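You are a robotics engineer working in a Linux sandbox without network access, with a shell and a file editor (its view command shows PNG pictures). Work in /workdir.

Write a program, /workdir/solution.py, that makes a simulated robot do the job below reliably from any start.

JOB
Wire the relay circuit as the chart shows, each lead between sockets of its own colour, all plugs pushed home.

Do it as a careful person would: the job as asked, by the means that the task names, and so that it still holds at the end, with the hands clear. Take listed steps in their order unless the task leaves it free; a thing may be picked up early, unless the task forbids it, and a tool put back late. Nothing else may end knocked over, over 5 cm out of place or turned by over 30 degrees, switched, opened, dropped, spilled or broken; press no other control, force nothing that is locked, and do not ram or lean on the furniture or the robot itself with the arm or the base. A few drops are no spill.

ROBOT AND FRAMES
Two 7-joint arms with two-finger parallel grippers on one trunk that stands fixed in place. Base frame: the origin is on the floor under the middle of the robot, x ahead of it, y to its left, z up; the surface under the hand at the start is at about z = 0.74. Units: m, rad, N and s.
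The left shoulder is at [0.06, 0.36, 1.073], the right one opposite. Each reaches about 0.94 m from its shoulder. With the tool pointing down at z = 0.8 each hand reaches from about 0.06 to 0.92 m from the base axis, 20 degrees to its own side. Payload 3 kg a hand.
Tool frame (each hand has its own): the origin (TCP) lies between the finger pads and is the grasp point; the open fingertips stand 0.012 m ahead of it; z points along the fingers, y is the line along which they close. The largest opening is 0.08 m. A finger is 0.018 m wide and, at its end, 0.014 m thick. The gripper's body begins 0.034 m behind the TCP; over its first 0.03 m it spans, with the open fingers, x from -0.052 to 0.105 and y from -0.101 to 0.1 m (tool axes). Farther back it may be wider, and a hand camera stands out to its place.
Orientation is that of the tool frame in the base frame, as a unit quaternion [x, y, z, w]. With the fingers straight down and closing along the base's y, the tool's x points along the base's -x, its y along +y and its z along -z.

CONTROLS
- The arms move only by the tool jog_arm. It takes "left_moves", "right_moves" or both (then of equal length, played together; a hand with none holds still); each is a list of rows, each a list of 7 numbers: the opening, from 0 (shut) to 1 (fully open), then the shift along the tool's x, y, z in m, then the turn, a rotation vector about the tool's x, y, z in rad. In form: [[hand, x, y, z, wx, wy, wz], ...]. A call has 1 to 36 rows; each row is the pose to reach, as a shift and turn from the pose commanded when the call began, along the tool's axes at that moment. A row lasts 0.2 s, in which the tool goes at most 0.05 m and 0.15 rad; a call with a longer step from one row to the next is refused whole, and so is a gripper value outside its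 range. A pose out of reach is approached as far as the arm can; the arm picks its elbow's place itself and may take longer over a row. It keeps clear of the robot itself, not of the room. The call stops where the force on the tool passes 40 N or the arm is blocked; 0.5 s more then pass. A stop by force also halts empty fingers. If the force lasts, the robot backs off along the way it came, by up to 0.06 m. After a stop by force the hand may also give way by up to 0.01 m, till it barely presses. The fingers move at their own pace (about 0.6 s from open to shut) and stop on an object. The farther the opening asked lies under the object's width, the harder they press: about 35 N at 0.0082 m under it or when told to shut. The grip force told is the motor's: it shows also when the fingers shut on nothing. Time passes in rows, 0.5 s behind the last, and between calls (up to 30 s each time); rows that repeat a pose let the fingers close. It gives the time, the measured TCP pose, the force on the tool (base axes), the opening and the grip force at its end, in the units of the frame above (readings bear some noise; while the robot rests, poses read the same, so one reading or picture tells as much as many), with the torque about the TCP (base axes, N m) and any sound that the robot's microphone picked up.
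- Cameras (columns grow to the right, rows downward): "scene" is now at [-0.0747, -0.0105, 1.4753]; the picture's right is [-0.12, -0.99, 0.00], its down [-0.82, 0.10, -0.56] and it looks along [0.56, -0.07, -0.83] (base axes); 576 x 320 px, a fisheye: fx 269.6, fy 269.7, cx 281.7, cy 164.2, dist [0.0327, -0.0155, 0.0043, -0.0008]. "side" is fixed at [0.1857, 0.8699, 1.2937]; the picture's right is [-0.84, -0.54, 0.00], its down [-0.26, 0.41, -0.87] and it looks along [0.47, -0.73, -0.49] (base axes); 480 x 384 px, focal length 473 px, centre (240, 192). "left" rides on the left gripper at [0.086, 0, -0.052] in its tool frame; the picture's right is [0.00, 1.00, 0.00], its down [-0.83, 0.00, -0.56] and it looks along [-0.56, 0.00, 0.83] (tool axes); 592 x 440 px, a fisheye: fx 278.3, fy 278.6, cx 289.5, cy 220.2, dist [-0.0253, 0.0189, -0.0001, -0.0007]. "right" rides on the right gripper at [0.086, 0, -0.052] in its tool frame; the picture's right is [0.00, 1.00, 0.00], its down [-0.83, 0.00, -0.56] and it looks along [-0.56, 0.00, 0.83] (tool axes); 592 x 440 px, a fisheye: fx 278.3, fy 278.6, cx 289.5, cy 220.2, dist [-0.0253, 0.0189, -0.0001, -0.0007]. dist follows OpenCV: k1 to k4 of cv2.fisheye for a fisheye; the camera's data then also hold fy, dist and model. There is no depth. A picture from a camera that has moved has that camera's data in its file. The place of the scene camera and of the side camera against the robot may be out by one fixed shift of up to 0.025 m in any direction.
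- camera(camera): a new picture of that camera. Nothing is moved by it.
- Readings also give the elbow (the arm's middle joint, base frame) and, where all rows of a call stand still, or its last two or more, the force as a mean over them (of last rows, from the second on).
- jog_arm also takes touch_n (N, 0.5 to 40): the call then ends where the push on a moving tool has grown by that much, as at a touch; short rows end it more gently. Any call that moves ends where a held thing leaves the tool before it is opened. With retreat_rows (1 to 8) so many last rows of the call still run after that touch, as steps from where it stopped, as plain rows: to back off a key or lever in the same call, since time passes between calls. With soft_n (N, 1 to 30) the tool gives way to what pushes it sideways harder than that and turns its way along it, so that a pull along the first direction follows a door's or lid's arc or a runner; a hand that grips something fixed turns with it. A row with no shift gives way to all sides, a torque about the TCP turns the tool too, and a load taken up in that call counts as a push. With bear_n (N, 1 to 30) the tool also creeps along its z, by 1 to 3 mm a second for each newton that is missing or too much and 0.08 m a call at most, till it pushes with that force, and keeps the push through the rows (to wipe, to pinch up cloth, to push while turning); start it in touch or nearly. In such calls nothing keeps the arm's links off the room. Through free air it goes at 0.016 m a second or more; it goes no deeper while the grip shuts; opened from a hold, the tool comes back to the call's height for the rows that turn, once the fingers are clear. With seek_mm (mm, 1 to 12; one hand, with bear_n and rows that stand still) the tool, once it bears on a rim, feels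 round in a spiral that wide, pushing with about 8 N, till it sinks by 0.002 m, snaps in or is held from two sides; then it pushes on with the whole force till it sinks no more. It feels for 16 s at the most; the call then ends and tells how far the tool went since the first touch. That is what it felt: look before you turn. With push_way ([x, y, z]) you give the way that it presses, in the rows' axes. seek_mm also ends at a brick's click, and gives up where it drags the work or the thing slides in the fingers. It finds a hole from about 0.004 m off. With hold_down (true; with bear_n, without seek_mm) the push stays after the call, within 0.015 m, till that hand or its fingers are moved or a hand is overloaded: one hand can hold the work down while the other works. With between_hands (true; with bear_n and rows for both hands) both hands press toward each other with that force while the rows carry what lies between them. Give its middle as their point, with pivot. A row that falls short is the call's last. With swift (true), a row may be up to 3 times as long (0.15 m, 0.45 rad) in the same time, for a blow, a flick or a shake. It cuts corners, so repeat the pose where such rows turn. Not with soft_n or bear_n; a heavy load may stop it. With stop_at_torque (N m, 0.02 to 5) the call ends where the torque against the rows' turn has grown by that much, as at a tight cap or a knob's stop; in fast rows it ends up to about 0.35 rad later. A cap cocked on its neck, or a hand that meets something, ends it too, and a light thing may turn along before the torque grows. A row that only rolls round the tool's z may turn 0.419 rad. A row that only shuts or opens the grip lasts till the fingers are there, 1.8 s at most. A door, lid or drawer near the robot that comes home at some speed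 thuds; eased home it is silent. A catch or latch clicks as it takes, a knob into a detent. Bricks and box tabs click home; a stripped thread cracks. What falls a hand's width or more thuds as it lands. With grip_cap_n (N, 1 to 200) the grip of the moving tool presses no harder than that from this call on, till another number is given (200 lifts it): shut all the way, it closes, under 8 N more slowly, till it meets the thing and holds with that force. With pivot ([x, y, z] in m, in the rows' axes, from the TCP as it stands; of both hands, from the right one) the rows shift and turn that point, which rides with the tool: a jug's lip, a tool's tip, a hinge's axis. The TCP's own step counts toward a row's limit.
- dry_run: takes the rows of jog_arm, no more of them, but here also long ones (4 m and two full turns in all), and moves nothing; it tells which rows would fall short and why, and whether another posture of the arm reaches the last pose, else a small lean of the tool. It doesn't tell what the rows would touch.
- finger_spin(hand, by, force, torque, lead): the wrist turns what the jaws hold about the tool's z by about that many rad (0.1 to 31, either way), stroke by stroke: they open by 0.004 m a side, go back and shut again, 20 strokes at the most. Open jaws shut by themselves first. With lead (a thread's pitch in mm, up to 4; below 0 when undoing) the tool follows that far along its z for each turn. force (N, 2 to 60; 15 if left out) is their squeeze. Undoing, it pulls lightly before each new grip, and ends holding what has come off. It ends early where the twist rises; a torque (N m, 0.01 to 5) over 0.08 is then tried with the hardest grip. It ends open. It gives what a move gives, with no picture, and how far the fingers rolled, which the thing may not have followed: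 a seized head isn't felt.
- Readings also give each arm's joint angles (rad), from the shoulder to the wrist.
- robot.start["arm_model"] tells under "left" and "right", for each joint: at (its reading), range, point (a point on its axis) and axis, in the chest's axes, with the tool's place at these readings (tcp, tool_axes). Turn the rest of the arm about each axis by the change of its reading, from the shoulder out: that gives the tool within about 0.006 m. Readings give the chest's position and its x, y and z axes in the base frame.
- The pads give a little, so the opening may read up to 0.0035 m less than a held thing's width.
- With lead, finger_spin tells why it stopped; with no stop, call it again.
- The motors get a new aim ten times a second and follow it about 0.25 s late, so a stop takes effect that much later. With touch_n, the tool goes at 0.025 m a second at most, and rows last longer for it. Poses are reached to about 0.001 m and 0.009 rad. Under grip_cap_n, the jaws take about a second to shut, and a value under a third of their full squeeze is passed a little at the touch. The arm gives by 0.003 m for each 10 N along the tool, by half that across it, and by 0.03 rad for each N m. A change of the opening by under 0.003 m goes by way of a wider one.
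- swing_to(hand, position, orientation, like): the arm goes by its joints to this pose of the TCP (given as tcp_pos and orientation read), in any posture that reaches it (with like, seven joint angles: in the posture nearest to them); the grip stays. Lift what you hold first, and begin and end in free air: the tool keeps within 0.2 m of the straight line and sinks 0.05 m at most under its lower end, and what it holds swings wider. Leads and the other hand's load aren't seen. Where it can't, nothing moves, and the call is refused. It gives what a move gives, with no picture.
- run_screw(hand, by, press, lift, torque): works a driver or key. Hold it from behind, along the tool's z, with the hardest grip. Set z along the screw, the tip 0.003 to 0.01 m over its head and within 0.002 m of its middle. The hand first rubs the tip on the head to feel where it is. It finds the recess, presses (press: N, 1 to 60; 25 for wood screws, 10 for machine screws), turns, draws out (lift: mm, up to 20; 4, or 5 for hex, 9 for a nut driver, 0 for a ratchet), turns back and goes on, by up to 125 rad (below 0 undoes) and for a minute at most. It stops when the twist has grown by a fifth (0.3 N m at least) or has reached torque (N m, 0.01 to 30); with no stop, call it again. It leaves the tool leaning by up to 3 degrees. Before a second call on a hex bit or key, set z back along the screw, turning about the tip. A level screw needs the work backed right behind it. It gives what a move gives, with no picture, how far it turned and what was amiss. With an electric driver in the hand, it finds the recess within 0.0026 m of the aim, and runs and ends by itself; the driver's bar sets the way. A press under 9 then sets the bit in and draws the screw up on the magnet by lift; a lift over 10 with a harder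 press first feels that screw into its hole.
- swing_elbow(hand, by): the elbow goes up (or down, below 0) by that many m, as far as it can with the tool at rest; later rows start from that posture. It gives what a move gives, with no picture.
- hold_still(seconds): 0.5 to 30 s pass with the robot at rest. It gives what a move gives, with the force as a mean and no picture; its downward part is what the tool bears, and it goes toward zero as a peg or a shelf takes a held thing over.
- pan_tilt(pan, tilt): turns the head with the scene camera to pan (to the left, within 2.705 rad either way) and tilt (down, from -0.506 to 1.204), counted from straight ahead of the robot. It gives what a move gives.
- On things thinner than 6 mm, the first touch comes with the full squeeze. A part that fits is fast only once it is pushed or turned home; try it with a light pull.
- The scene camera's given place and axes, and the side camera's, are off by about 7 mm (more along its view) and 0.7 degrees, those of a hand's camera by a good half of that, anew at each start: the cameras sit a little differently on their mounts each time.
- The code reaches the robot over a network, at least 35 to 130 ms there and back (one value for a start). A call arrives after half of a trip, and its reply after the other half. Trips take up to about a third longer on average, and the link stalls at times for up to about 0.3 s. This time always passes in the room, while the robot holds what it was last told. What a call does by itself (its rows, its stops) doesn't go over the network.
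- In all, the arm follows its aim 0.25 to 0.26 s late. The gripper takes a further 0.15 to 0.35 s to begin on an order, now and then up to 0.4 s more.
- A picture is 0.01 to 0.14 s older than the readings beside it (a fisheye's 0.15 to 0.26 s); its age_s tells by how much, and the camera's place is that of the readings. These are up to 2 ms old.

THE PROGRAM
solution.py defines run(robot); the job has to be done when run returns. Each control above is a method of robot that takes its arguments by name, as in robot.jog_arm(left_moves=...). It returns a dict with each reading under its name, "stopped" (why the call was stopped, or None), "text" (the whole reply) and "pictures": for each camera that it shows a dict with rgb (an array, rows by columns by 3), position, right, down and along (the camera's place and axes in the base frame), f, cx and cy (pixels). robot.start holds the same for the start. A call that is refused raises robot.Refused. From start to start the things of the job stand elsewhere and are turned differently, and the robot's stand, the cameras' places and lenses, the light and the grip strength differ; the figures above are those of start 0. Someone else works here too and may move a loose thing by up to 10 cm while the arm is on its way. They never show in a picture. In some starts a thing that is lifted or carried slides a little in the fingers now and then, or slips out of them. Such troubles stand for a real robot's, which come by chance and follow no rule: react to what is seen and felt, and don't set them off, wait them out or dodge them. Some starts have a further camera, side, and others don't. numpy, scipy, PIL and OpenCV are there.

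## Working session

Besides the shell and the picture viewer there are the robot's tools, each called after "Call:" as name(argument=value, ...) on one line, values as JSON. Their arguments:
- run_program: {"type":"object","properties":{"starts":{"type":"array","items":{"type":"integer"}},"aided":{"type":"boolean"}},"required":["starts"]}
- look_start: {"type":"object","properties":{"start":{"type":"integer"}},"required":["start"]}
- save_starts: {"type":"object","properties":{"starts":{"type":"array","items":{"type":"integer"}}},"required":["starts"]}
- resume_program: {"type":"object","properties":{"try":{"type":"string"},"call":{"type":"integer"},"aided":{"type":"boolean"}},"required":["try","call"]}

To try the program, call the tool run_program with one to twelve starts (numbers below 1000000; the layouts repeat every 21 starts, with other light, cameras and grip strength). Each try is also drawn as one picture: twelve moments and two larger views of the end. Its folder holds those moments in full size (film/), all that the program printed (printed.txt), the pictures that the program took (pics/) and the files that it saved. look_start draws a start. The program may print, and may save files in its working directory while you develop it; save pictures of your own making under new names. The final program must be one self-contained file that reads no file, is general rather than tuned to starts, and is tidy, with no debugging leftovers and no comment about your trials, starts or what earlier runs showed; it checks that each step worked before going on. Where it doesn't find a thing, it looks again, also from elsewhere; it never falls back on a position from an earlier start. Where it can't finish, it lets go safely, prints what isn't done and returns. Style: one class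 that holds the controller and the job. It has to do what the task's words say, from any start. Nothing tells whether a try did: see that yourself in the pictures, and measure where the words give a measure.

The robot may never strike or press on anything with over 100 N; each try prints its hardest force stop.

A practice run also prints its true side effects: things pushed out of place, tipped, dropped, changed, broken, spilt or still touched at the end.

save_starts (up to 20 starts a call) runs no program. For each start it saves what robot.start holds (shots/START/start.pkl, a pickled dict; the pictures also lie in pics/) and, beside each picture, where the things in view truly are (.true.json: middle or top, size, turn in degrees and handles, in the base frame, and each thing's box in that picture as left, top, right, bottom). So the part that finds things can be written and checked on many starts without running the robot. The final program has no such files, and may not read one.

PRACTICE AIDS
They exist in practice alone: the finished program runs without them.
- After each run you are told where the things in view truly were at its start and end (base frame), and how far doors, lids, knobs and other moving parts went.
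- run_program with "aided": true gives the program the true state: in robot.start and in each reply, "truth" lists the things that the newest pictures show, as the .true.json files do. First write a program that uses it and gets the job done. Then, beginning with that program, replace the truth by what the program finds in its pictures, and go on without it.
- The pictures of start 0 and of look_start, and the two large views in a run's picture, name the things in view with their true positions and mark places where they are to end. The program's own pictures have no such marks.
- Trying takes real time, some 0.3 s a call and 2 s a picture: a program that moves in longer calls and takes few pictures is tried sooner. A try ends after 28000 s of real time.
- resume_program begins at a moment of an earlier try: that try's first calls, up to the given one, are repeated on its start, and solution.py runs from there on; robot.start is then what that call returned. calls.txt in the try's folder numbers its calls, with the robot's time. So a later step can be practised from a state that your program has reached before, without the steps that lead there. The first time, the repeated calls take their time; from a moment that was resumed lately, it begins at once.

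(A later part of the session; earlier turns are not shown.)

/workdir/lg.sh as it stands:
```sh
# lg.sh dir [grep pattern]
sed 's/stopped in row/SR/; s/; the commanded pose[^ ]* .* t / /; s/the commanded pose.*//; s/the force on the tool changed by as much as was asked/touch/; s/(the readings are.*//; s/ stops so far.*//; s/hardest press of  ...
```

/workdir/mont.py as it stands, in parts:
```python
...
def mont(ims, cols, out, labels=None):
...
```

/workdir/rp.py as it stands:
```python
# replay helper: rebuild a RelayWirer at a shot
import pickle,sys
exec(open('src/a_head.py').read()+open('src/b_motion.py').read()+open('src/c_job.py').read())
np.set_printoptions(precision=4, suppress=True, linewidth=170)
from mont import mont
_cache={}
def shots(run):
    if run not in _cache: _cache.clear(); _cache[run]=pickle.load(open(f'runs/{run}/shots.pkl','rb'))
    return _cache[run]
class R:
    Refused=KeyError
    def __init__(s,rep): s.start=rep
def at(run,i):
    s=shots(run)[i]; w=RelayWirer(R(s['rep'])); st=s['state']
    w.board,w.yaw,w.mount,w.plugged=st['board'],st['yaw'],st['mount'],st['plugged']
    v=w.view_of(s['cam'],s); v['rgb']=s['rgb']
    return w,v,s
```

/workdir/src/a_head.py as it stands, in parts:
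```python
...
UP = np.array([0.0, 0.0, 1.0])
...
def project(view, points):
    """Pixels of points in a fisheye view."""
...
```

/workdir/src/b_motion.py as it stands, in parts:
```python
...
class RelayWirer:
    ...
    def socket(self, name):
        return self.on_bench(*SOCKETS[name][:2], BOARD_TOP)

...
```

View /workdir/v/a.png

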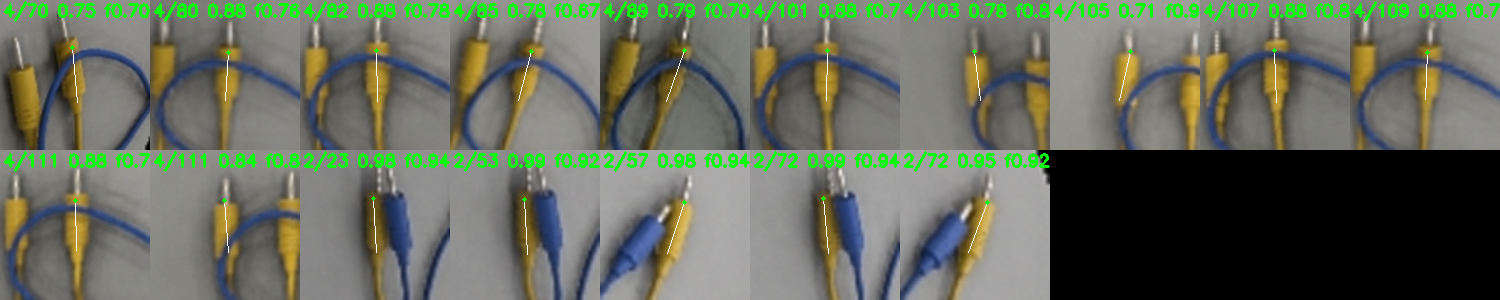

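Call:
run_program(starts=[28,30,31,32,33,34,35,36,37,38,39,41])

```text
start 28: the program ran to its end; ended at 1046 s after 610 calls; force stops 0; side effects: none; picture: runs/016_start28/film.png
truly, at the start (base frame, m): red lead middle [0.612, 0.326, 0.743]; red plug middle [0.52, 0.41, 0.746], turned 56.0 degrees; red plug middle [0.499, 0.378, 0.746], turned 56.0 degrees; yellow lead middle [0.844, 0.252, 0.743]; yellow plug middle [0.72, 0.256, 0.746], turned 97.0 degrees; yellow plug middle [0.725, 0.218, 0.746], turned 97.0 degrees; blue lead middle [0.591, 0.189, 0.749]; blue plug middle [0.48, 0.139, 0.746], turned 124.0 degrees; blue plug middle [0.501, 0.108, 0.746], turned 124.0 degrees; red lead middle [0.57, -0.237, 0.756]; red plug middle [0.454, -0.177, 0.747], turned 68.0 degrees; red plug middle [0.458, -0.224, 0.747], turned 64.0 degrees; yellow lead middle [0.593, -0.261, 0.753]; yellow plug middle [0.471, -0.286, 0.746], turned 108.0 degrees; yellow plug middle [0.498, -0.341, 0.746], turned 132.0 degrees; blue lead middle [0.767, -0.509, 0.743]
truly, at the end (base frame, m): red lead middle [0.737, 0.073, 0.829]; red plug middle [0.671, 0.111, 0.812], turned -71.0 degrees; red plug middle [0.671, 0.038, 0.812], turned 99.0 degrees; yellow lead middle [0.712, -0.1, 0.846]; yellow plug middle [0.621, -0.098, 0.812], turned 93.0 degrees; yellow plug middle [0.671, -0.171, 0.812], turned 89.0 degrees; blue lead middle [0.624, -0.061, 0.871]; blue plug middle [0.621, 0.038, 0.812], turned -53.0 degrees; blue plug middle [0.621, -0.056, 0.812], turned 100.0 degrees; red lead middle [0.724, -0.071, 0.821]; red plug middle [0.671, -0.098, 0.812], turned 77.0 degrees; red plug middle [0.671, -0.004, 0.812], turned 122.0 degrees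; yellow lead middle [0.704, 0.053, 0.846]; yellow plug middle [0.671, -0.056, 0.812], turned -98.0 degrees; yellow plug middle [0.621, 0.111, 0.812], turned -134.0 degrees; blue lead middle [0.683, -0.1, 0.85]
RELAY A1 to SENSOR OUT: the plug sits badly in the fingers
VALVE Y+ to RELAY 14: a plug can't be gripped where it was seen
All six leads are plugged in.
plugged 12 real 2062

start 30: the program ran to its end; ended at 1045 s after 643 calls; force stops 0; side effects: none; picture: runs/016_start30/film.png
truly, at the start (base frame, m): red lead middle [0.767, 0.438, 0.743]; red plug middle [0.655, 0.385, 0.746], turned 124.0 degrees; red plug middle [0.676, 0.354, 0.746], turned 124.0 degrees; yellow lead middle [0.615, 0.247, 0.743]; yellow plug middle [0.493, 0.223, 0.746], turned 110.0 degrees; yellow plug middle [0.506, 0.187, 0.746], turned 110.0 degrees; blue lead middle [0.608, 0.038, 0.806]; blue plug middle [0.518, 0.081, 0.746], turned 91.0 degrees; blue plug middle [0.519, 0.043, 0.746], turned 91.0 degrees; red lead middle [0.634, -0.31, 0.743]; red plug middle [0.521, -0.257, 0.746], turned 78.0 degrees; red plug middle [0.513, -0.294, 0.746], turned 78.0 degrees; yellow lead middle [0.806, -0.405, 0.743]; yellow plug middle [0.68, -0.401, 0.746], turned 111.0 degrees; yellow plug middle [0.693, -0.436, 0.746], turned 111.0 degrees; blue lead middle [0.677, -0.544, 0.743]
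truly, at the end (base frame, m): red lead middle [0.714, -0.024, 0.846]; red plug middle [0.671, -0.012, 0.812], turned 81.0 degrees; red plug middle [0.671, 0.061, 0.812], turned 168.0 degrees; yellow lead middle [0.709, -0.15, 0.847]; yellow plug middle [0.621, -0.148, 0.812], turned 118.0 degrees; yellow plug middle [0.671, -0.221, 0.812], turned 99.0 degrees; blue lead middle [0.687, -0.036, 0.872]; blue plug middle [0.621, -0.012, 0.812], turned -47.0 degrees; blue plug middle [0.621, -0.106, 0.812], turned -81.0 degrees; red lead middle [0.732, -0.106, 0.828]; red plug middle [0.671, -0.054, 0.812], turned -76.0 degrees; red plug middle [0.671, -0.148, 0.812], turned 84.0 degrees; yellow lead middle [0.613, -0.054, 0.82]; yellow plug middle [0.671, -0.106, 0.812], turned 78.0 degrees; yellow plug middle [0.621, 0.061, 0.812], turned 95.0 degrees; blue lead middle [0.689, -0.139, 0.851]
VALVE Y+ to RELAY 14: the plug sits badly in the fingers
All six leads are plugged in.
plugged 12 real 2309

start 31: the program ran to its end; ended at 909 s after 557 calls; force stops 0; side effects: none; picture: runs/016_start31/film.png
truly, at the start (base frame, m): red lead middle [0.805, 0.397, 0.743]; red plug middle [0.695, 0.339, 0.746], turned 127.0 degrees; red plug middle [0.718, 0.309, 0.746], turned 127.0 degrees; yellow lead middle [0.634, 0.193, 0.743]; yellow plug middle [0.518, 0.236, 0.746], turned 79.0 degrees; yellow plug middle [0.511, 0.198, 0.746], turned 79.0 degrees; blue lead middle [0.74, 0.159, 0.743]; blue plug middle [0.631, 0.197, 0.746], turned 63.0 degrees; blue plug middle [0.614, 0.163, 0.746], turned 63.0 degrees; red lead middle [0.544, -0.14, 0.756]; red plug middle [0.45, -0.203, 0.746], turned 117.0 degrees; red plug middle [0.468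, -0.236, 0.746], turned 118.0 degrees; yellow lead middle [0.766, -0.418, 0.743]; yellow plug middle [0.644, -0.393, 0.746], turned 87.0 degrees; yellow plug middle [0.642, -0.431, 0.746], turned 87.0 degrees; blue lead middle [0.686, -0.325, 0.743]
truly, at the end (base frame, m): red lead middle [0.728, 0.007, 0.82]; red plug middle [0.671, -0.012, 0.812], turned 86.0 degrees; red plug middle [0.671, 0.061, 0.812], turned 103.0 degrees; yellow lead middle [0.69, -0.026, 0.834]; yellow plug middle [0.671, -0.106, 0.812], turned 82.0 degrees; yellow plug middle [0.621, 0.061, 0.813], turned -49.0 degrees; blue lead middle [0.688, -0.064, 0.847]; blue plug middle [0.621, -0.106, 0.812], turned 82.0 degrees; blue plug middle [0.621, -0.012, 0.812], turned -103.0 degrees; red lead middle [0.737, -0.078, 0.829]; red plug middle [0.671, -0.054, 0.812], turned 92.0 degrees; red plug middle [0.671, -0.148, 0.812], turned 106.0 degrees; yellow lead middle [0.707, -0.141, 0.846]; yellow plug middle [0.621, -0.148, 0.812], turned 96.0 degrees; yellow plug middle [0.671, -0.221, 0.812], turned 88.0 degrees; blue lead middle [0.648, -0.159, 0.854]
All six leads are plugged in.
plugged 12 real 1762

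start 32: the program ran to its end; ended at 784 s after 494 calls; force stops 0; side effects: none; picture: runs/016_start32/film.png
truly, at the start (base frame, m): red lead middle [0.619, 0.292, 0.743]; red plug middle [0.502, 0.33, 0.746], turned 77.0 degrees; red plug middle [0.494, 0.293, 0.746], turned 77.0 degrees; yellow lead middle [0.738, 0.232, 0.743]; yellow plug middle [0.618, 0.264, 0.746], turned 84.0 degrees; yellow plug middle [0.614, 0.226, 0.746], turned 84.0 degrees; blue lead middle [0.605, 0.137, 0.743]; blue plug middle [0.486, 0.122, 0.746], turned 96.0 degrees; blue plug middle [0.49, 0.084, 0.746], turned 96.0 degrees; red lead middle [0.593, -0.299, 0.743]; red plug middle [0.509, -0.209, 0.746], turned 51.0 degrees; red plug middle [0.485, -0.238, 0.746], turned 51.0 degrees; yellow lead middle [0.783, -0.385, 0.747]; yellow plug middle [0.715, -0.368, 0.747], turned 107.0 degrees; yellow plug middle [0.725, -0.405, 0.746], turned 105.0 degrees; blue lead middle [0.672, -0.378, 0.744]
truly, at the end (base frame, m): red lead middle [0.736, 0.029, 0.833]; red plug middle [0.671, 0.061, 0.812], turned -110.0 degrees; red plug middle [0.671, -0.012, 0.812], turned 98.0 degrees; yellow lead middle [0.67, -0.057, 0.856]; yellow plug middle [0.671, -0.106, 0.812], turned 80.0 degrees; yellow plug middle [0.621, 0.061, 0.812], turned -73.0 degrees; blue lead middle [0.528, -0.219, 0.755]; blue plug middle [0.399, -0.217, 0.746], turned 79.0 degrees; blue plug middle [0.529, -0.084, 0.747], turned -11.0 degrees; red lead middle [0.734, -0.094, 0.817]; red plug middle [0.671, -0.054, 0.812], turned 104.0 degrees; red plug middle [0.671, -0.148, 0.812], turned 104.0 degrees; yellow lead middle [0.519, -0.159, 0.755]; yellow plug middle [0.543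, -0.231, 0.748], turned -71.0 degrees; yellow plug middle [0.45, -0.208, 0.748], turned -38.0 degrees; blue lead middle [0.735, -0.372, 0.743]
VALVE Y+ to RELAY 14: a plug slipped out of the right hand
VALVE Y+ to RELAY 14: a plug can't be gripped where it was seen
VALVE Y+ to RELAY 14: the fingers met something above the bench
VALVE Y+ to RELAY 14: a plug can't be gripped where it was seen
VALVE Y+ to RELAY 14: the lead's free plug couldn't be had
VALVE Y+ to RELAY 14: the right hand didn't get through: out of reach
Not done: VALVE Y+ to RELAY 14
Not done: VALVE Y- to SUPPLY 0V b
Not done: RELAY A2 to SUPPLY 0V a
plugged 6 real 1475

start 33: the program ran to its end; ended at 1294 s after 776 calls; force stops 0; side effects: none; picture: runs/016_start33/film.png
truly, at the start (base frame, m): red lead middle [0.639, 0.512, 0.743]; red plug middle [0.512, 0.503, 0.746], turned 100.0 degrees; red plug middle [0.527, 0.475, 0.746], turned 98.0 degrees; yellow lead middle [0.593, 0.433, 0.743]; yellow plug middle [0.475, 0.399, 0.746], turned 115.0 degrees; yellow plug middle [0.489, 0.364, 0.746], turned 118.0 degrees; blue lead middle [0.686, 0.419, 0.743]; blue plug middle [0.576, 0.362, 0.746], turned 126.0 degrees; blue plug middle [0.598, 0.331, 0.746], turned 126.0 degrees; red lead middle [0.56, -0.121, 0.743]; red plug middle [0.488, -0.06, 0.746], turned 125.0 degrees; red plug middle [0.51, -0.091, 0.746], turned 125.0 degrees; yellow lead middle [0.624, -0.218, 0.743]; yellow plug middle [0.501, -0.224, 0.746], turned 102.0 degrees; yellow plug middle [0.508, -0.262, 0.746], turned 102.0 degrees; blue lead middle [0.728, -0.282, 0.743]
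truly, at the end (base frame, m): red lead middle [0.736, 0.169, 0.83]; red plug middle [0.671, 0.211, 0.812], turned -118.0 degrees; red plug middle [0.671, 0.138, 0.812], turned 102.0 degrees; yellow lead middle [0.703, -0.04, 0.839]; yellow plug middle [0.621, 0.002, 0.812], turned -13.0 degrees; yellow plug middle [0.671, -0.071, 0.812], turned 70.0 degrees; blue lead middle [0.682, 0.097, 0.841]; blue plug middle [0.621, 0.044, 0.812], turned -168.0 degrees; blue plug middle [0.621, 0.138, 0.812], turned -151.0 degrees; red lead middle [0.623, 0.018, 0.821]; red plug middle [0.671, 0.002, 0.812], turned 73.0 degrees; red plug middle [0.671, 0.096, 0.812], turned 81.0 degrees; yellow lead middle [0.713, 0.143, 0.847]; yellow plug middle [0.621, 0.211, 0.812], turned 94.0 degrees; yellow plug middle [0.671, 0.044, 0.812], turned 98.0 degrees; blue lead middle [0.603, -0.017, 0.836]
VALVE Y+ to RELAY 14: the fingers didn't close on the plug
VALVE Y+ to RELAY 14: the fingers didn't close on the plug
VALVE Y+ to RELAY 14: the fingers didn't close on the plug
VALVE Y+ to RELAY 14: the lead's free plug couldn't be had
RELAY A2 to SUPPLY 0V a: the plug didn't go home in RELAY A2
All six leads are plugged in.
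plugged 12 real 3037

start 34: the program ran to its end; ended at 965 s after 571 calls; force stops 0; side effects: none; picture: runs/016_start34/film.png
truly, at the start (base frame, m): red lead middle [0.565, 0.331, 0.743]; red plug middle [0.451, 0.281, 0.746], turned 123.0 degrees; red plug middle [0.472, 0.249, 0.746], turned 123.0 degrees; yellow lead middle [0.746, 0.365, 0.743]; yellow plug middle [0.629, 0.324, 0.746], turned 118.0 degrees; yellow plug middle [0.647, 0.29, 0.746], turned 118.0 degrees; blue lead middle [0.767, 0.213, 0.743]; blue plug middle [0.644, 0.226, 0.746], turned 93.0 degrees; blue plug middle [0.646, 0.188, 0.746], turned 93.0 degrees; red lead middle [0.803, -0.31, 0.743]; red plug middle [0.683, -0.28, 0.746], turned 85.0 degrees; red plug middle [0.679, -0.317, 0.746], turned 85.0 degrees; yellow lead middle [0.691, -0.375, 0.743]; yellow plug middle [0.585, -0.311, 0.746], turned 68.0 degrees; yellow plug middle [0.571, -0.346, 0.746], turned 68.0 degrees; blue lead middle [0.582, -0.423, 0.743]
truly, at the end (base frame, m): red lead middle [0.723, -0.09, 0.844]; red plug middle [0.671, -0.098, 0.812], turned 79.0 degrees; red plug middle [0.671, -0.004, 0.812], turned 101.0 degrees; yellow lead middle [0.636, -0.139, 0.837]; yellow plug middle [0.671, -0.171, 0.812], turned 89.0 degrees; yellow plug middle [0.621, -0.098, 0.812], turned -36.0 degrees; blue lead middle [0.622, -0.061, 0.849]; blue plug middle [0.621, -0.056, 0.812], turned 89.0 degrees; blue plug middle [0.621, 0.038, 0.812], turned -119.0 degrees; red lead middle [0.735, 0.08, 0.817]; red plug middle [0.671, 0.111, 0.812], turned 65.0 degrees; red plug middle [0.671, 0.038, 0.812], turned 100.0 degrees; yellow lead middle [0.709, 0.043, 0.832]; yellow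 plug middle [0.621, 0.111, 0.812], turned 96.0 degrees; yellow plug middle [0.671, -0.056, 0.812], turned 90.0 degrees; blue lead middle [0.628, -0.114, 0.839]
All six leads are plugged in.
plugged 12 real 2010

start 35: the program ran to its end; ended at 956 s after 601 calls; force stops 0; side effects: none; picture: runs/016_start35/film.png
truly, at the start (base frame, m): red lead middle [0.761, 0.514, 0.743]; red plug middle [0.646, 0.469, 0.746], turned 120.0 degrees; red plug middle [0.665, 0.436, 0.746], turned 120.0 degrees; yellow lead middle [0.713, 0.265, 0.743]; yellow plug middle [0.59, 0.277, 0.746], turned 93.0 degrees; yellow plug middle [0.592, 0.239, 0.746], turned 93.0 degrees; blue lead middle [0.789, 0.244, 0.75]; blue plug middle [0.686, 0.301, 0.746], turned 58.0 degrees; blue plug middle [0.666, 0.269, 0.747], turned 58.0 degrees; red lead middle [0.662, -0.176, 0.743]; red plug middle [0.57, -0.092, 0.746], turned 81.0 degrees; red plug middle [0.564, -0.129, 0.746], turned 81.0 degrees; yellow lead middle [0.818, -0.315, 0.743]; yellow plug middle [0.698, -0.285, 0.746], turned 85.0 degrees; yellow plug middle [0.694, -0.323, 0.746], turned 85.0 degrees; blue lead middle [0.671, -0.393, 0.743]
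truly, at the end (base frame, m): red lead middle [0.825, 0.101, 0.819]; red plug middle [0.771, 0.088, 0.812], turned 95.0 degrees; red plug middle [0.771, 0.161, 0.812], turned 87.0 degrees; yellow lead middle [0.808, 0.085, 0.846]; yellow plug middle [0.721, 0.161, 0.812], turned -91.0 degrees; yellow plug middle [0.771, -0.006, 0.812], turned 89.0 degrees; blue lead middle [0.787, 0.039, 0.874]; blue plug middle [0.721, -0.006, 0.812], turned 120.0 degrees; blue plug middle [0.721, 0.088, 0.812], turned -120.0 degrees; red lead middle [0.827, -0.014, 0.819]; red plug middle [0.771, 0.046, 0.812], turned -33.0 degrees; red plug middle [0.771, -0.048, 0.812], turned 61.0 degrees; yellow lead middle [0.731, -0.124, 0.834]; yellow plug middle [0.771, -0.121, 0.812], turned 80.0 degrees; yellow plug middle [0.721, -0.048, 0.812], turned -85.0 degrees; blue lead middle [0.787, -0.052, 0.861]
RELAY 11 to SUPPLY 24V b: the plug sits badly in the fingers
All six leads are plugged in.
plugged 12 real 1993

start 36: the program ran to its end; ended at 1101 s after 646 calls; force stops 0; side effects: none; picture: runs/016_start36/film.png
truly, at the start (base frame, m): red lead middle [0.662, 0.496, 0.743]; red plug middle [0.541, 0.523, 0.746], turned 86.0 degrees; red plug middle [0.538, 0.485, 0.746], turned 86.0 degrees; yellow lead middle [0.559, 0.196, 0.776]; yellow plug middle [0.473, 0.272, 0.746], turned 63.0 degrees; yellow plug middle [0.456, 0.238, 0.746], turned 63.0 degrees; blue lead middle [0.731, 0.38, 0.743]; blue plug middle [0.614, 0.339, 0.746], turned 118.0 degrees; blue plug middle [0.632, 0.305, 0.746], turned 118.0 degrees; red lead middle [0.587, -0.161, 0.744]; red plug middle [0.519, -0.069, 0.746], turned 95.0 degrees; red plug middle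 [0.523, -0.107, 0.746], turned 95.0 degrees; yellow lead middle [0.651, -0.254, 0.743]; yellow plug middle [0.532, -0.22, 0.746], turned 83.0 degrees; yellow plug middle [0.527, -0.257, 0.746], turned 83.0 degrees; blue lead middle [0.79, -0.352, 0.743]
truly, at the end (base frame, m): red lead middle [0.735, 0.18, 0.818]; red plug middle [0.671, 0.211, 0.812], turned 78.0 degrees; red plug middle [0.671, 0.138, 0.812], turned 98.0 degrees; yellow lead middle [0.707, 0.145, 0.833]; yellow plug middle [0.671, 0.044, 0.812], turned 80.0 degrees; yellow plug middle [0.621, 0.211, 0.812], turned -62.0 degrees; blue lead middle [0.611, 0.037, 0.837]; blue plug middle [0.621, 0.044, 0.812], turned 82.0 degrees; blue plug middle [0.621, 0.138, 0.812], turned -147.0 degrees; red lead middle [0.725, 0.079, 0.838]; red plug middle [0.671, 0.096, 0.812], turned -65.0 degrees; red plug middle [0.671, 0.002, 0.812], turned -119.0 degrees; yellow lead middle [0.715, -0.005, 0.849]; yellow plug middle [0.621, 0.002, 0.812], turned 84.0 degrees; yellow plug middle [0.671, -0.071, 0.812], turned 95.0 degrees; blue lead middle [0.684, -0.003, 0.864]
RELAY A2 to SUPPLY 0V a: the plug sits badly in the fingers
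All six leads are plugged in.
plugged 12 real 2354

start 37: the program ran to its end; ended at 969 s after 599 calls; force stops 0; side effects: none; picture: runs/016_start37/film.png
truly, at the start (base frame, m): red lead middle [0.747, 0.44, 0.743]; red plug middle [0.635, 0.494, 0.746], turned 73.0 degrees; red plug middle [0.624, 0.458, 0.746], turned 73.0 degrees; yellow lead middle [0.643, 0.464, 0.748]; yellow plug middle [0.524, 0.432, 0.746], turned 115.0 degrees; yellow plug middle [0.541, 0.398, 0.746], turned 115.0 degrees; blue lead middle [0.648, 0.321, 0.743]; blue plug middle [0.525, 0.339, 0.746], turned 91.0 degrees; blue plug middle [0.525, 0.301, 0.746], turned 91.0 degrees; red lead middle [0.676, -0.157, 0.743]; red plug middle [0.552, -0.153, 0.746], turned 97.0 degrees; red plug middle [0.557, -0.191, 0.746], turned 97.0 degrees; yellow lead middle [0.619, -0.274, 0.743]; yellow plug middle [0.504, -0.229, 0.746], turned 77.0 degrees; yellow plug middle [0.495, -0.266, 0.746], turned 77.0 degrees; blue lead middle [0.762, -0.388, 0.743]
truly, at the end (base frame, m): red lead middle [0.735, 0.176, 0.818]; red plug middle [0.671, 0.211, 0.812], turned 83.0 degrees; red plug middle [0.671, 0.138, 0.812], turned 95.0 degrees; yellow lead middle [0.654, -0.044, 0.838]; yellow plug middle [0.671, -0.071, 0.812], turned 79.0 degrees; yellow plug middle [0.621, 0.002, 0.812], turned -22.0 degrees; blue lead middle [0.682, -0.007, 0.872]; blue plug middle [0.621, -0.071, 0.812], turned 79.0 degrees; blue plug middle [0.621, 0.096, 0.812], turned -83.0 degrees; red lead middle [0.736, 0.052, 0.822]; red plug middle [0.671, 0.096, 0.812], turned 98.0 degrees; red plug middle [0.671, 0.002, 0.812], turned 77.0 degrees; yellow lead middle [0.709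, 0.142, 0.834]; yellow plug middle [0.621, 0.211, 0.812], turned 79.0 degrees; yellow plug middle [0.671, 0.044, 0.812], turned 97.0 degrees; blue lead middle [0.687, 0.1, 0.839]
VALVE Y+ to RELAY 14: the plug sits badly in the fingers
All six leads are plugged in.
plugged 12 real 2055

start 38: the program ran to its end; ended at 1043 s after 629 calls; force stops 0; side effects: none; picture: runs/016_start38/film.png
truly, at the start (base frame, m): red lead middle [0.796, 0.414, 0.743]; red plug middle [0.678, 0.375, 0.746], turned 117.0 degrees; red plug middle [0.696, 0.341, 0.746], turned 117.0 degrees; yellow lead middle [0.649, 0.281, 0.743]; yellow plug middle [0.525, 0.294, 0.746], turned 93.0 degrees; yellow plug middle [0.527, 0.256, 0.746], turned 93.0 degrees; blue lead middle [0.78, 0.177, 0.743]; blue plug middle [0.657, 0.191, 0.746], turned 91.0 degrees; blue plug middle [0.657, 0.153, 0.746], turned 91.0 degrees; red lead middle [0.637, -0.296, 0.743]; red plug middle [0.512, -0.31, 0.746], turned 123.0 degrees; red plug middle [0.532, -0.342, 0.746], turned 123.0 degrees; yellow lead middle [0.754, -0.328, 0.743]; yellow plug middle [0.643, -0.387, 0.746], turned 129.0 degrees; yellow plug middle [0.667, -0.417, 0.746], turned 129.0 degrees; blue lead middle [0.609, -0.439, 0.743]
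truly, at the end (base frame, m): red lead middle [0.728, 0.011, 0.818]; red plug middle [0.671, -0.012, 0.812], turned 81.0 degrees; red plug middle [0.671, 0.061, 0.812], turned 99.0 degrees; yellow lead middle [0.635, -0.065, 0.832]; yellow plug middle [0.671, -0.106, 0.812], turned 78.0 degrees; yellow plug middle [0.621, 0.061, 0.812], turned 104.0 degrees; blue lead middle [0.604, -0.086, 0.834]; blue plug middle [0.621, -0.106, 0.812], turned 93.0 degrees; blue plug middle [0.621, -0.012, 0.812], turned -33.0 degrees; red lead middle [0.727, -0.104, 0.821]; red plug middle [0.671, -0.148, 0.812], turned 75.0 degrees; red plug middle [0.671, -0.054, 0.812], turned 99.0 degrees; yellow lead middle [0.649, -0.244, 0.829]; yellow plug middle [0.671, -0.221, 0.812], turned 79.0 degrees; yellow plug middle [0.621, -0.148, 0.812], turned 124.0 degrees; blue lead middle [0.594, -0.167, 0.826]
RELAY A1 to SENSOR OUT: a plug slipped out of the right hand
All six leads are plugged in.
plugged 12 real 2246

start 39: the program ran to its end; ended at 1542 s after 785 calls; force stops 0; side effects: none; picture: runs/016_start39/film.png
truly, at the start (base frame, m): red lead middle [0.629, 0.489, 0.743]; red plug middle [0.512, 0.448, 0.746], turned 118.0 degrees; red plug middle [0.53, 0.414, 0.746], turned 118.0 degrees; yellow lead middle [0.635, 0.254, 0.743]; yellow plug middle [0.517, 0.29, 0.746], turned 82.0 degrees; yellow plug middle [0.511, 0.253, 0.746], turned 82.0 degrees; blue lead middle [0.637, 0.148, 0.796]; blue plug middle [0.541, 0.161, 0.746], turned 89.0 degrees; blue plug middle [0.54, 0.123, 0.746], turned 89.0 degrees; red lead middle [0.615, -0.185, 0.743]; red plug middle [0.543, -0.082, 0.746], turned 55.0 degrees; red plug middle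 [0.521, -0.113, 0.746], turned 55.0 degrees; yellow lead middle [0.639, -0.228, 0.744]; yellow plug middle [0.519, -0.189, 0.746], turned 95.0 degrees; yellow plug middle [0.523, -0.227, 0.746], turned 95.0 degrees; blue lead middle [0.833, -0.441, 0.743]
truly, at the end (base frame, m): red lead middle [0.781, 0.102, 0.828]; red plug middle [0.721, 0.088, 0.812], turned 101.0 degrees; red plug middle [0.721, 0.161, 0.812], turned 80.0 degrees; yellow lead middle [0.468, 0.051, 0.746]; yellow plug middle [0.589, 0.04, 0.747], turned -80.0 degrees; yellow plug middle [0.459, -0.004, 0.747], turned 100.0 degrees; blue lead middle [0.521, 0.354, 0.751]; blue plug middle [0.424, 0.296, 0.747], turned 120.0 degrees; blue plug middle [0.407, 0.386, 0.747], turned 96.0 degrees; red lead middle [0.706, -0.041, 0.828]; red plug middle [0.721, 0.046, 0.812], turned -145.0 degrees; red plug middle [0.721, -0.048, 0.812], turned 77.0 degrees; yellow lead middle [0.514, 0.279, 0.746]; yellow plug middle [0.405, 0.302, 0.748], turned 108.0 degrees; yellow plug middle [0.407, 0.323, 0.748], turned 78.0 degrees; blue lead middle [0.833, -0.441, 0.743]
RELAY A1 to SENSOR OUT: the plug didn't go home in RELAY A1
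RELAY A1 to SENSOR OUT: the plug didn't go home in RELAY A1
RELAY A1 to SENSOR OUT: the plug didn't go home in RELAY A1
RELAY A1 to SENSOR OUT: the plug didn't go home in RELAY A1
RELAY A1 to SENSOR OUT: the plug didn't go home in RELAY A1
RELAY A1 to SENSOR OUT: the plug didn't go home in RELAY A1
Not done: RELAY A1 to SENSOR OUT
Not done: VALVE Y+ to RELAY 14
Not done: VALVE Y- to SUPPLY 0V b
Not done: RELAY A2 to SUPPLY 0V a
plugged 4 real 3651

start 41: the program ran to its end; ended at 1113 s after 686 calls; force stops 2, the hardest at 40 N; side effects: none; picture: runs/016_start41/film.png
truly, at the start (base frame, m): red lead middle [0.644, 0.344, 0.743]; red plug middle [0.533, 0.363, 0.746], turned 70.0 degrees; red plug middle [0.52, 0.328, 0.746], turned 70.0 degrees; yellow lead middle [0.724, 0.297, 0.743]; yellow plug middle [0.603, 0.323, 0.746], turned 87.0 degrees; yellow plug middle [0.601, 0.285, 0.746], turned 87.0 degrees; blue lead middle [0.607, 0.234, 0.743]; blue plug middle [0.485, 0.203, 0.746], turned 121.0 degrees; blue plug middle [0.504, 0.171, 0.746], turned 121.0 degrees; red lead middle [0.564, -0.231, 0.743]; red plug middle [0.489, -0.13, 0.746], turned 65.0 degrees; red plug middle [0.474, -0.164, 0.746], turned 65.0 degrees; yellow lead middle [0.59, -0.397, 0.743]; yellow plug middle [0.494, -0.318, 0.746], turned 60.0 degrees; yellow plug middle [0.475, -0.351, 0.746], turned 60.0 degrees; blue lead middle [0.795, -0.516, 0.743]
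truly, at the end (base frame, m): red lead middle [0.625, 0.043, 0.833]; red plug middle [0.671, 0.038, 0.812], turned 121.0 degrees; red plug middle [0.671, 0.111, 0.812], turned -37.0 degrees; yellow lead middle [0.649, -0.193, 0.83]; yellow plug middle [0.671, -0.171, 0.812], turned 80.0 degrees; yellow plug middle [0.621, -0.098, 0.812], turned 136.0 degrees; blue lead middle [0.596, -0.116, 0.83]; blue plug middle [0.621, -0.171, 0.812], turned 58.0 degrees; blue plug middle [0.621, -0.004, 0.812], turned -172.0 degrees; red lead middle [0.728, -0.055, 0.82]; red plug middle [0.671, -0.098, 0.812], turned 73.0 degrees; red plug middle [0.671, -0.004, 0.812], turned 102.0 degrees; yellow lead middle [0.715, 0.045, 0.853]; yellow plug middle [0.621, 0.111, 0.812], turned 101.0 degrees; yellow plug middle [0.671, -0.056, 0.812], turned 85.0 degrees; blue lead middle [0.688, -0.008, 0.839]
RELAY 11 to SUPPLY 24V b: a plug slipped out of the left hand
SUPPLY 24V a to SENSOR IN: the left hand didn't get through: stopped in row 1 (left hand): the force on the tool passed its limit at 40 N (the readings are from after the stop); the commanded pose is now the measured one
VALVE Y- to SUPPLY 0V b: the lead doesn't lie alone in front of the board
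RELAY A2 to SUPPLY 0V a: a plug slipped out of the right hand
All six leads are plugged in.
plugged 12 real 2580
```

```bash
cd /workdir; sh lg.sh runs/016_start39 . 165 | awk '/CONNECTED 4/{f=1} f' | awk '/didn.t go home/{print; exit} {print}' | grep -v "swing\|settle" | tail -62
```

```text
   [227] pick t=403.3 L3 [0.4914, 0.2575, 0.8147] F[1.2, -0.9, 0.4] op3.1 elb0.33 q[0.1, 0.3, 0.1, -0.0, 0.7]  
   [228] lay_out t=406.2 L11 [0.4885, 0.2562, 1.2211] F[1.3, -0.3, -0.2] op3.1 elb0.34 q[0.1, -0.1, 0.1, 0.0, 1.9]  
   [229] lay_out t=409.9 L16 [0.3048, -0.0243, 1.1964] F[-0.16, -0.05, -0.06] op3.1 elb0.3 q[0.4, -0.1, 0.6, 0.1, 1.8]  
   [230] lay_out t=411.5 L5 [0.3037, -0.0237, 1.1425] F[0.13, -0.06, -0.23] op3.1 elb0.3 q[0.4, -0.1, 0.6, 0.1, 1.6]  
   [231] set_down t=415.2 L16 [0.4121, 0.132, 0.7787] F[-1.1, -0.5, -0.5] op3.1 elb0.31 q[0.1, 0.4, 0.4, -0.2, 0.6]  
   [232] lower t=417.2 L7 [0.4115, 0.1319, 0.7561] F[-1.0, -1.0, 1.1] op3.1 elb0.3 q[0.1, 0.5, 0.4, -0.2, 0.5]  
   [233] grip t=418.3 L1 [0.4114, 0.1318, 0.7562] F[-0.09, 0.14, -0.21] op21.1 elb0.3 q[0.1, 0.5, 0.4, -0.2, 0.5]  
   [234] set_down t=419.3 L2 [0.4119, 0.1325, 0.8064] F[-0.5, -0.8, 0.2] op21.1 elb0.31 q[0.1, 0.3, 0.4, -0.1, 0.6]  
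   [236] look_from t=422.5 L3 [0.4855, 0.0544, 1.0037] F[-0.02, -0.07, 0.03] op21.1 elb0.31 q[0.1, 0.1, 0.5, 0.1, 1.1]  
   [237] shot 53 left look_from/take_head
   [238] look_closely t=426.2 L12 [0.4401, 0.1189, 0.8234] F[0.5, 0.0, -0.71] op49.9 elb0.3 q[0.1, 0.6, 0.5, -0.2, 1.4]  
   [239] shot 54 left look_closely/take_head
   [240] pick t=427.9 L3 [0.4387, 0.1212, 0.7794] F[0.5, 0.6, -0.5] op26.1 elb0.29 q[0.1, 0.7, 0.4, -0.2, 1.4]  
   [242] lower t=431.4 L14 [0.4398, 0.1191, 0.755] F[-0.1, -0.1, 0.5] op26.1 elb0.29 q[0.1, 0.8, 0.4, -0.2, 1.3] SR 11: touch; 
   [243] grip t=432.9 L1 [0.4398, 0.1191, 0.755] F[-0.15, 0.09, 0.18] op12.1 elb0.29 q[0.1, 0.8, 0.4, -0.2, 1.3]  
   [244] pick t=434.1 L3 [0.4399, 0.1185, 0.8153] F[0.3, -0.1, 0.5] op12.1 elb0.3 q[0.1, 0.6, 0.5, -0.2, 1.4]  
   [245] plug_in t=438.4 L18 [0.5858, -0.0056, 0.9195] F[-0.3, 1.2, 0.3] op12.1 elb0.24 q[0.7, 0.4, -0.1, -1.5, 0.4]  
   [246] look_from t=443.0 R20 [0.6669, -0.1795, 1.0106] F[0.38, 0.32, -0.11] op21.0 elb-0.35 q[-0.0, 0.5, 0.1, 0.6, 1.3]  
   [247] shot 55 right look_from/plug_in
   [248] shot 56 left measure_grip/connect
FIT [0.0103 0.     0.0235] 38.68579480413861 27
   [250] plug_in t=449.8 L6 [0.7145, -0.0045, 0.8604] F[0.1, 0.2, 0.2] op12.1 elb0.22 q[0.5, 0.7, -0.0, -1.2, 0.3]  
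   [251] push_home t=450.8 L2 [0.715, -0.007, 0.8448] F[1.0, 0.9, -0.1] op12.1 elb0.22 q[0.5, 0.8, -0.0, -1.2, 0.3]  
   [255] push_home t=471.4 L3 [0.7138, -0.0049, 0.8269] F[-0.36, 0.35, 7.67] op12.0 elb0.22 q[0.5, 0.8, -0.1, -1.2, 0.3]   the left tool went since the first touch:[
DEPTH [-0.001   0.0008  0.0016] None
   [256] plug_in t=473.3 L7 [0.7139, -0.0032, 0.8525] F[-0.2, -0.2, -0.4] op12.0 elb0.22 q[0.5, 0.8, -0.1, -1.2, 0.3]  
   [257] plug_in t=475.3 L7 [0.587, -0.0053, 0.92] F[1.3, 0.0, -0.7] op12.0 elb0.24 q[0.7, 0.4, -0.1, -1.5, 0.4]  
   [258] look_from t=479.5 R18 [0.6213, -0.1945, 1.0106] F[0.18, 0.38, -0.36] op21.0 elb-0.34 q[0.1, 0.2, -0.0, 0.8, 1.1]  
   [259] shot 57 right look_from/plug_in
   [260] shot 58 left measure_grip/connect
FIT [0.0088 0.     0.0229] 37.240807420827196 22
   [262] plug_in t=486.0 L6 [0.7135, -0.0072, 0.8609] F[0.2, -0.8, -0.7] op12.0 elb0.23 q[0.5, 0.7, -0.0, -1.1, 0.3]  
   [263] sweep t=487.0 L2 [0.7155, -0.0052, 0.8426] F[0.4, 0.4, 0.3] op12.0 elb0.22 q[0.5, 0.8, -0.1, -1.1, 0.3]  
   [264] sweep t=490.3 L14 [0.6891, 0.0392, 0.8411] F[-1.3, -0.2, 0.4] op12.0 elb0.24 q[0.5, 0.7, -0.1, -1.3, 0.2]  
   [265] sweep t=492.1 L6 [0.7145, -0.0044, 0.8416] F[0.2, 0.5, 0.2] op11.9 elb0.22 q[0.5, 0.8, -0.0, -1.1, 0.3]  
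   [266] sweep t=495.3 L13 [0.6882, -0.051, 0.8421] F[0.0, 0.0, -0.1] op12.0 elb0.2 q[0.6, 0.8, -0.0, -1.1, 0.4]  
   [267] sweep t=497.1 L6 [0.7139, -0.0062, 0.8422] F[-0.3, -0.3, -0.5] op12.0 elb0.22 q[0.5, 0.8, -0.1, -1.1, 0.3]  
   [268] sweep t=498.6 L5 [0.7346, -0.0056, 0.8415] F[-0.4, 0.1, -0.7] op12.0 elb0.23 q[0.5, 0.8, -0.0, -1.1, 0.3]  
   [269] sweep t=499.6 L2 [0.7144, -0.0062, 0.8423] F[0.9, -0.7, 0.1] op12.0 elb0.22 q[0.5, 0.8, -0.1, -1.1, 0.3]  
   [270] push_home t=500.3 L1 [0.715, -0.0052, 0.8427] F[0.2, -0.3, 0.3] op12.1 elb0.22 q[0.5, 0.8, -0.1, -1.1, 0.3]  
   [271] push_home t=518.5 L3 [0.7119, -0.0049, 0.8258] F[0.6, 0.61, 7.61] op12.1 elb0.21 q[0.6, 0.8, -0.1, -1.2, 0.2]   the left tool went since the first touch:[-0
DEPTH [-0.0028  0.0008  0.0018] None
   [272] plug_in t=520.4 L7 [0.7074, -0.002, 0.8497] F[1.1, 1.2, -0.8] op11.9 elb0.22 q[0.5, 0.7, -0.1, -1.1, 0.3]  
   [273] plug_in t=522.4 L7 [0.588, -0.0051, 0.9211] F[0.0, 0.4, 0.7] op11.9 elb0.24 q[0.8, 0.4, -0.2, -1.5, 0.4]  
   [274] look_from t=527.0 R19 [0.6939, -0.1695, 1.0132] F[0.3, -0.2, 0.0] op21.0 elb-0.35 q[-0.0, 0.6, 0.2, 0.5, 1.4]  
   [275] look_from t=528.1 R3 [0.7038, -0.159, 1.0123] F[-0.08, 0.33, 0.49] op21.0 elb-0.35 q[-0.0, 0.7, 0.2, 0.5, 1.6]  
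   [276] shot 59 right look_from/plug_in
   [277] shot 60 left measure_grip/connect
FIT [0.0049 0.     0.0261] 32.3212164372167 28
   [280] plug_in t=536.0 L6 [0.7118, -0.0049, 0.8591] F[0.1, -0.3, -0.4] op11.9 elb0.23 q[0.5, 0.7, 0.0, -0.9, 0.3]  
   [281] sweep t=536.9 L2 [0.7109, -0.0068, 0.8437] F[0.4, -0.1, -0.3] op11.9 elb0.23 q[0.5, 0.8, -0.0, -0.9, 0.3]  
   [282] sweep t=540.2 L13 [0.6846, 0.0387, 0.8449] F[0.1, 0.6, -0.4] op11.9 elb0.24 q[0.5, 0.7, -0.1, -1.0, 0.2]  
   [283] sweep t=542.0 L6 [0.7116, -0.0058, 0.843] F[-0.8, -0.2, -0.8] op11.9 elb0.23 q[0.5, 0.8, 0.0, -0.9, 0.3]  
   [284] sweep t=545.1 L13 [0.6845, -0.0506, 0.8422] F[-0.5, 0.2, 0.0] op11.9 elb0.21 q[0.6, 0.8, 0.0, -0.9, 0.4]  
   [285] sweep t=546.9 L6 [0.7125, -0.0049, 0.8427] F[-1.2, -0.4, -0.9] op11.9 elb0.23 q[0.5, 0.8, 0.0, -0.9, 0.3]  
   [286] sweep t=548.2 L4 [0.7314, -0.0058, 0.8442] F[1.3, 0.6, -0.4] op11.9 elb0.23 q[0.5, 0.8, 0.0, -0.9, 0.3]  
   [287] sweep t=549.1 L2 [0.7106, -0.0056, 0.8423] F[-0.7, 0.0, -0.8] op11.9 elb0.23 q[0.5, 0.8, -0.0, -0.9, 0.3]  
   [288] push_home t=549.9 L1 [0.7115, -0.0062, 0.8439] F[0.0, -0.4, 0.0] op11.9 elb0.23 q[0.5, 0.8, -0.0, -0.9, 0.3]  
   [289] push_home t=568.2 L3 [0.7123, -0.0048, 0.8267] F[0.33, 0.15, 7.71] op12.1 elb0.22 q[0.6, 0.8, -0.1, -0.9, 0.3]   the left tool went since the first touch:[0
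DEPTH [0.0006 0.0009 0.0016] None
   [290] plug_in t=570.2 L7 [0.7145, -0.0001, 0.8508] F[0.7, 0.7, -0.4] op12.0 elb0.22 q[0.5, 0.8, -0.1, -0.9, 0.3]  
RELAY A1 to SENSOR OUT: the plug didn't go home in RELAY A1
```

```bash
cd /workdir && grep DEPTH runs/016_start39/log.txt | tr '\n' ';'; python3 - <<'EOF'
import pickle
S=pickle.load(open('runs/016_start39/shots.pkl','rb'))
print([(i,s['cam'][0],s['tag'].split('/')[1][:9]) for i,s in enumerate(S) if 15<i<80])
EOF
```

```text
DEPTH [ 0.0005 -0.0002 -0.0009] snap;DEPTH [-0.0001 -0.     -0.001 ] snap;DEPTH [-0.0002  0.0003 -0.0003] snap;DEPTH [-0.0001 -0.0001  0.0001] snap;DEPTH [-0.001   0.0008  0.0016] None;DEPTH [-0.0028  0.0008  0.0018] None;DEPTH [0.0006 0.0009 0.0016] None;DEPTH [0.0016 0.0004 0.0027] None;DEPTH [0.0014 0.0003 0.0017] None;DEPTH [-0.0034 -0.      0.0033] None;DEPTH [ 0.0017 -0.      0.0029] None;DEPTH [0.0016 0.0007 0.0035] None;DEPTH [-0.0025  0.0006  0.0029] None;DEPTH [0.0015 0.0004 0.0027] None;DEPTH [0.0017 0.0006 0.0027] None;DEPTH [-0.0022  0.0004  0.0027] None;DEPTH [-0.0012  0.0008  0.0021] None;DEPTH [-0.0005  0.0008  0.0024] None;DEPTH [0.0023 0.0005 0.002 ] None;DEPTH [-0.0006  0.0015  0.0014] None;DEPTH [-0.0013  0.0005  0.0023] None;DEPTH [-0.001   0.0001  0.0017] None;[(16, 'r', 'stage'), (17, 'l', 'take'), (18, 'l', 'stage'), (19, 'r', 'stage'), (20, 'l', 'stage'), (21, 'r', 'stage'), (22, 'r', 'take'), (23, 'l', 'take_head'), (24, 'l', 'take_head'), (25, 'r', 'plug_in'), (26, 'l', 'connect'), (27, 'r', 'take_tail'), (28, 'l', 'take_tail'), (29, 'r', 'plug_in'), (30, 'l', 'connect'), (31, 'l', 'inspect'), (32, 'l', 'stage'), (33, 'r', 'stage'), (34, 'l', 'stage'), (35, 'r', 'stage'), (36, 'l', 'take'), (37, 'l', 'take_head'), (38, 'r', 'take_head'), (39, 'l', 'plug_in'), (40, 'r', 'connect'),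 (41, 'l', 'take_tail'), (42, 'l', 'take_tail'), (43, 'r', 'plug_in'), (44, 'l', 'connect'), (45, 'r', 'plug_in'), (46, 'l', 'connect'), (47, 'l', 'inspect'), (48, 'l', 'stage'), (49, 'r', 'stage'), (50, 'l', 'stage'), (51, 'r', 'stage'), (52, 'l', 'take'), (53, 'l', 'take_head'), (54, 'l', 'take_head'), (55, 'r', 'plug_in'), (56, 'l', 'connect'), (57, 'r', 'plug_in'), (58, 'l', 'connect'), (59, 'r', 'plug_in'), (60, 'l', 'connect'), (61, 'l', 'stage'), (62, 'r', 'stage'), (63, 'l', 'stage'), (64, 'r', 'stage'), (65, 'r', 'take'), (66, 'l', 'take_head'), (67, 'l', 'take_head'), (68, 'r', 'plug_in'), (69, 'l', 'connect'), (70, 'r', 'plug_in'), (71, 'l', 'connect'), (72, 'r', 'plug_in'), (73, 'l', 'connect'), (74, 'l', 'stage'), (75, 'r', 'stage'), (76, 'l', 'stage'), (77, 'r', 'stage'), (78, 'r', 'take'), (79, 'l', 'take_head')]
```

```bash
cd /workdir && cat > crop.py <<'EOF'
# crop.py cols span run:idx,... [socket]  -> crops around a socket
from rp import *
cols=int(sys.argv[1]); span=float(sys.argv[2]); name=sys.argv[3]; ims=[];lab=[]
for a in sys.argv[4:]:
    run,sel=a.split(':')
    for i in eval(sel):
        w,v,s=at(run,i); p=w.socket(name)+0.015*UP
        u=project(v,p).round().astype(int); r=int(span*278/np.linalg.norm(p-v['eye']))
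        im=cv2.copyMakeBorder(np.ascontiguousarray(v['rgb'][:,:,::-1]),r+300,r+300,r+300,r+300,0)[u[1]+300:u[1]+300+2*r,u[0]+300:u[0]+300+2*r]
        ims.append(cv2.rotate(cv2.resize(im,(440,440),interpolation=cv2.INTER_CUBIC),cv2.ROTATE_180)); lab.append(f"{run[4:]} {i} {s['cam'][0]} {s['tag'][-12:]}")
mont(ims,cols,'v/a.png',lab)
EOF
python3 crop.py 4 0.11 "RELAY A1" "016_start39:[31,47,55,56,57,58,60,69]"
```

```text
(no output)
```

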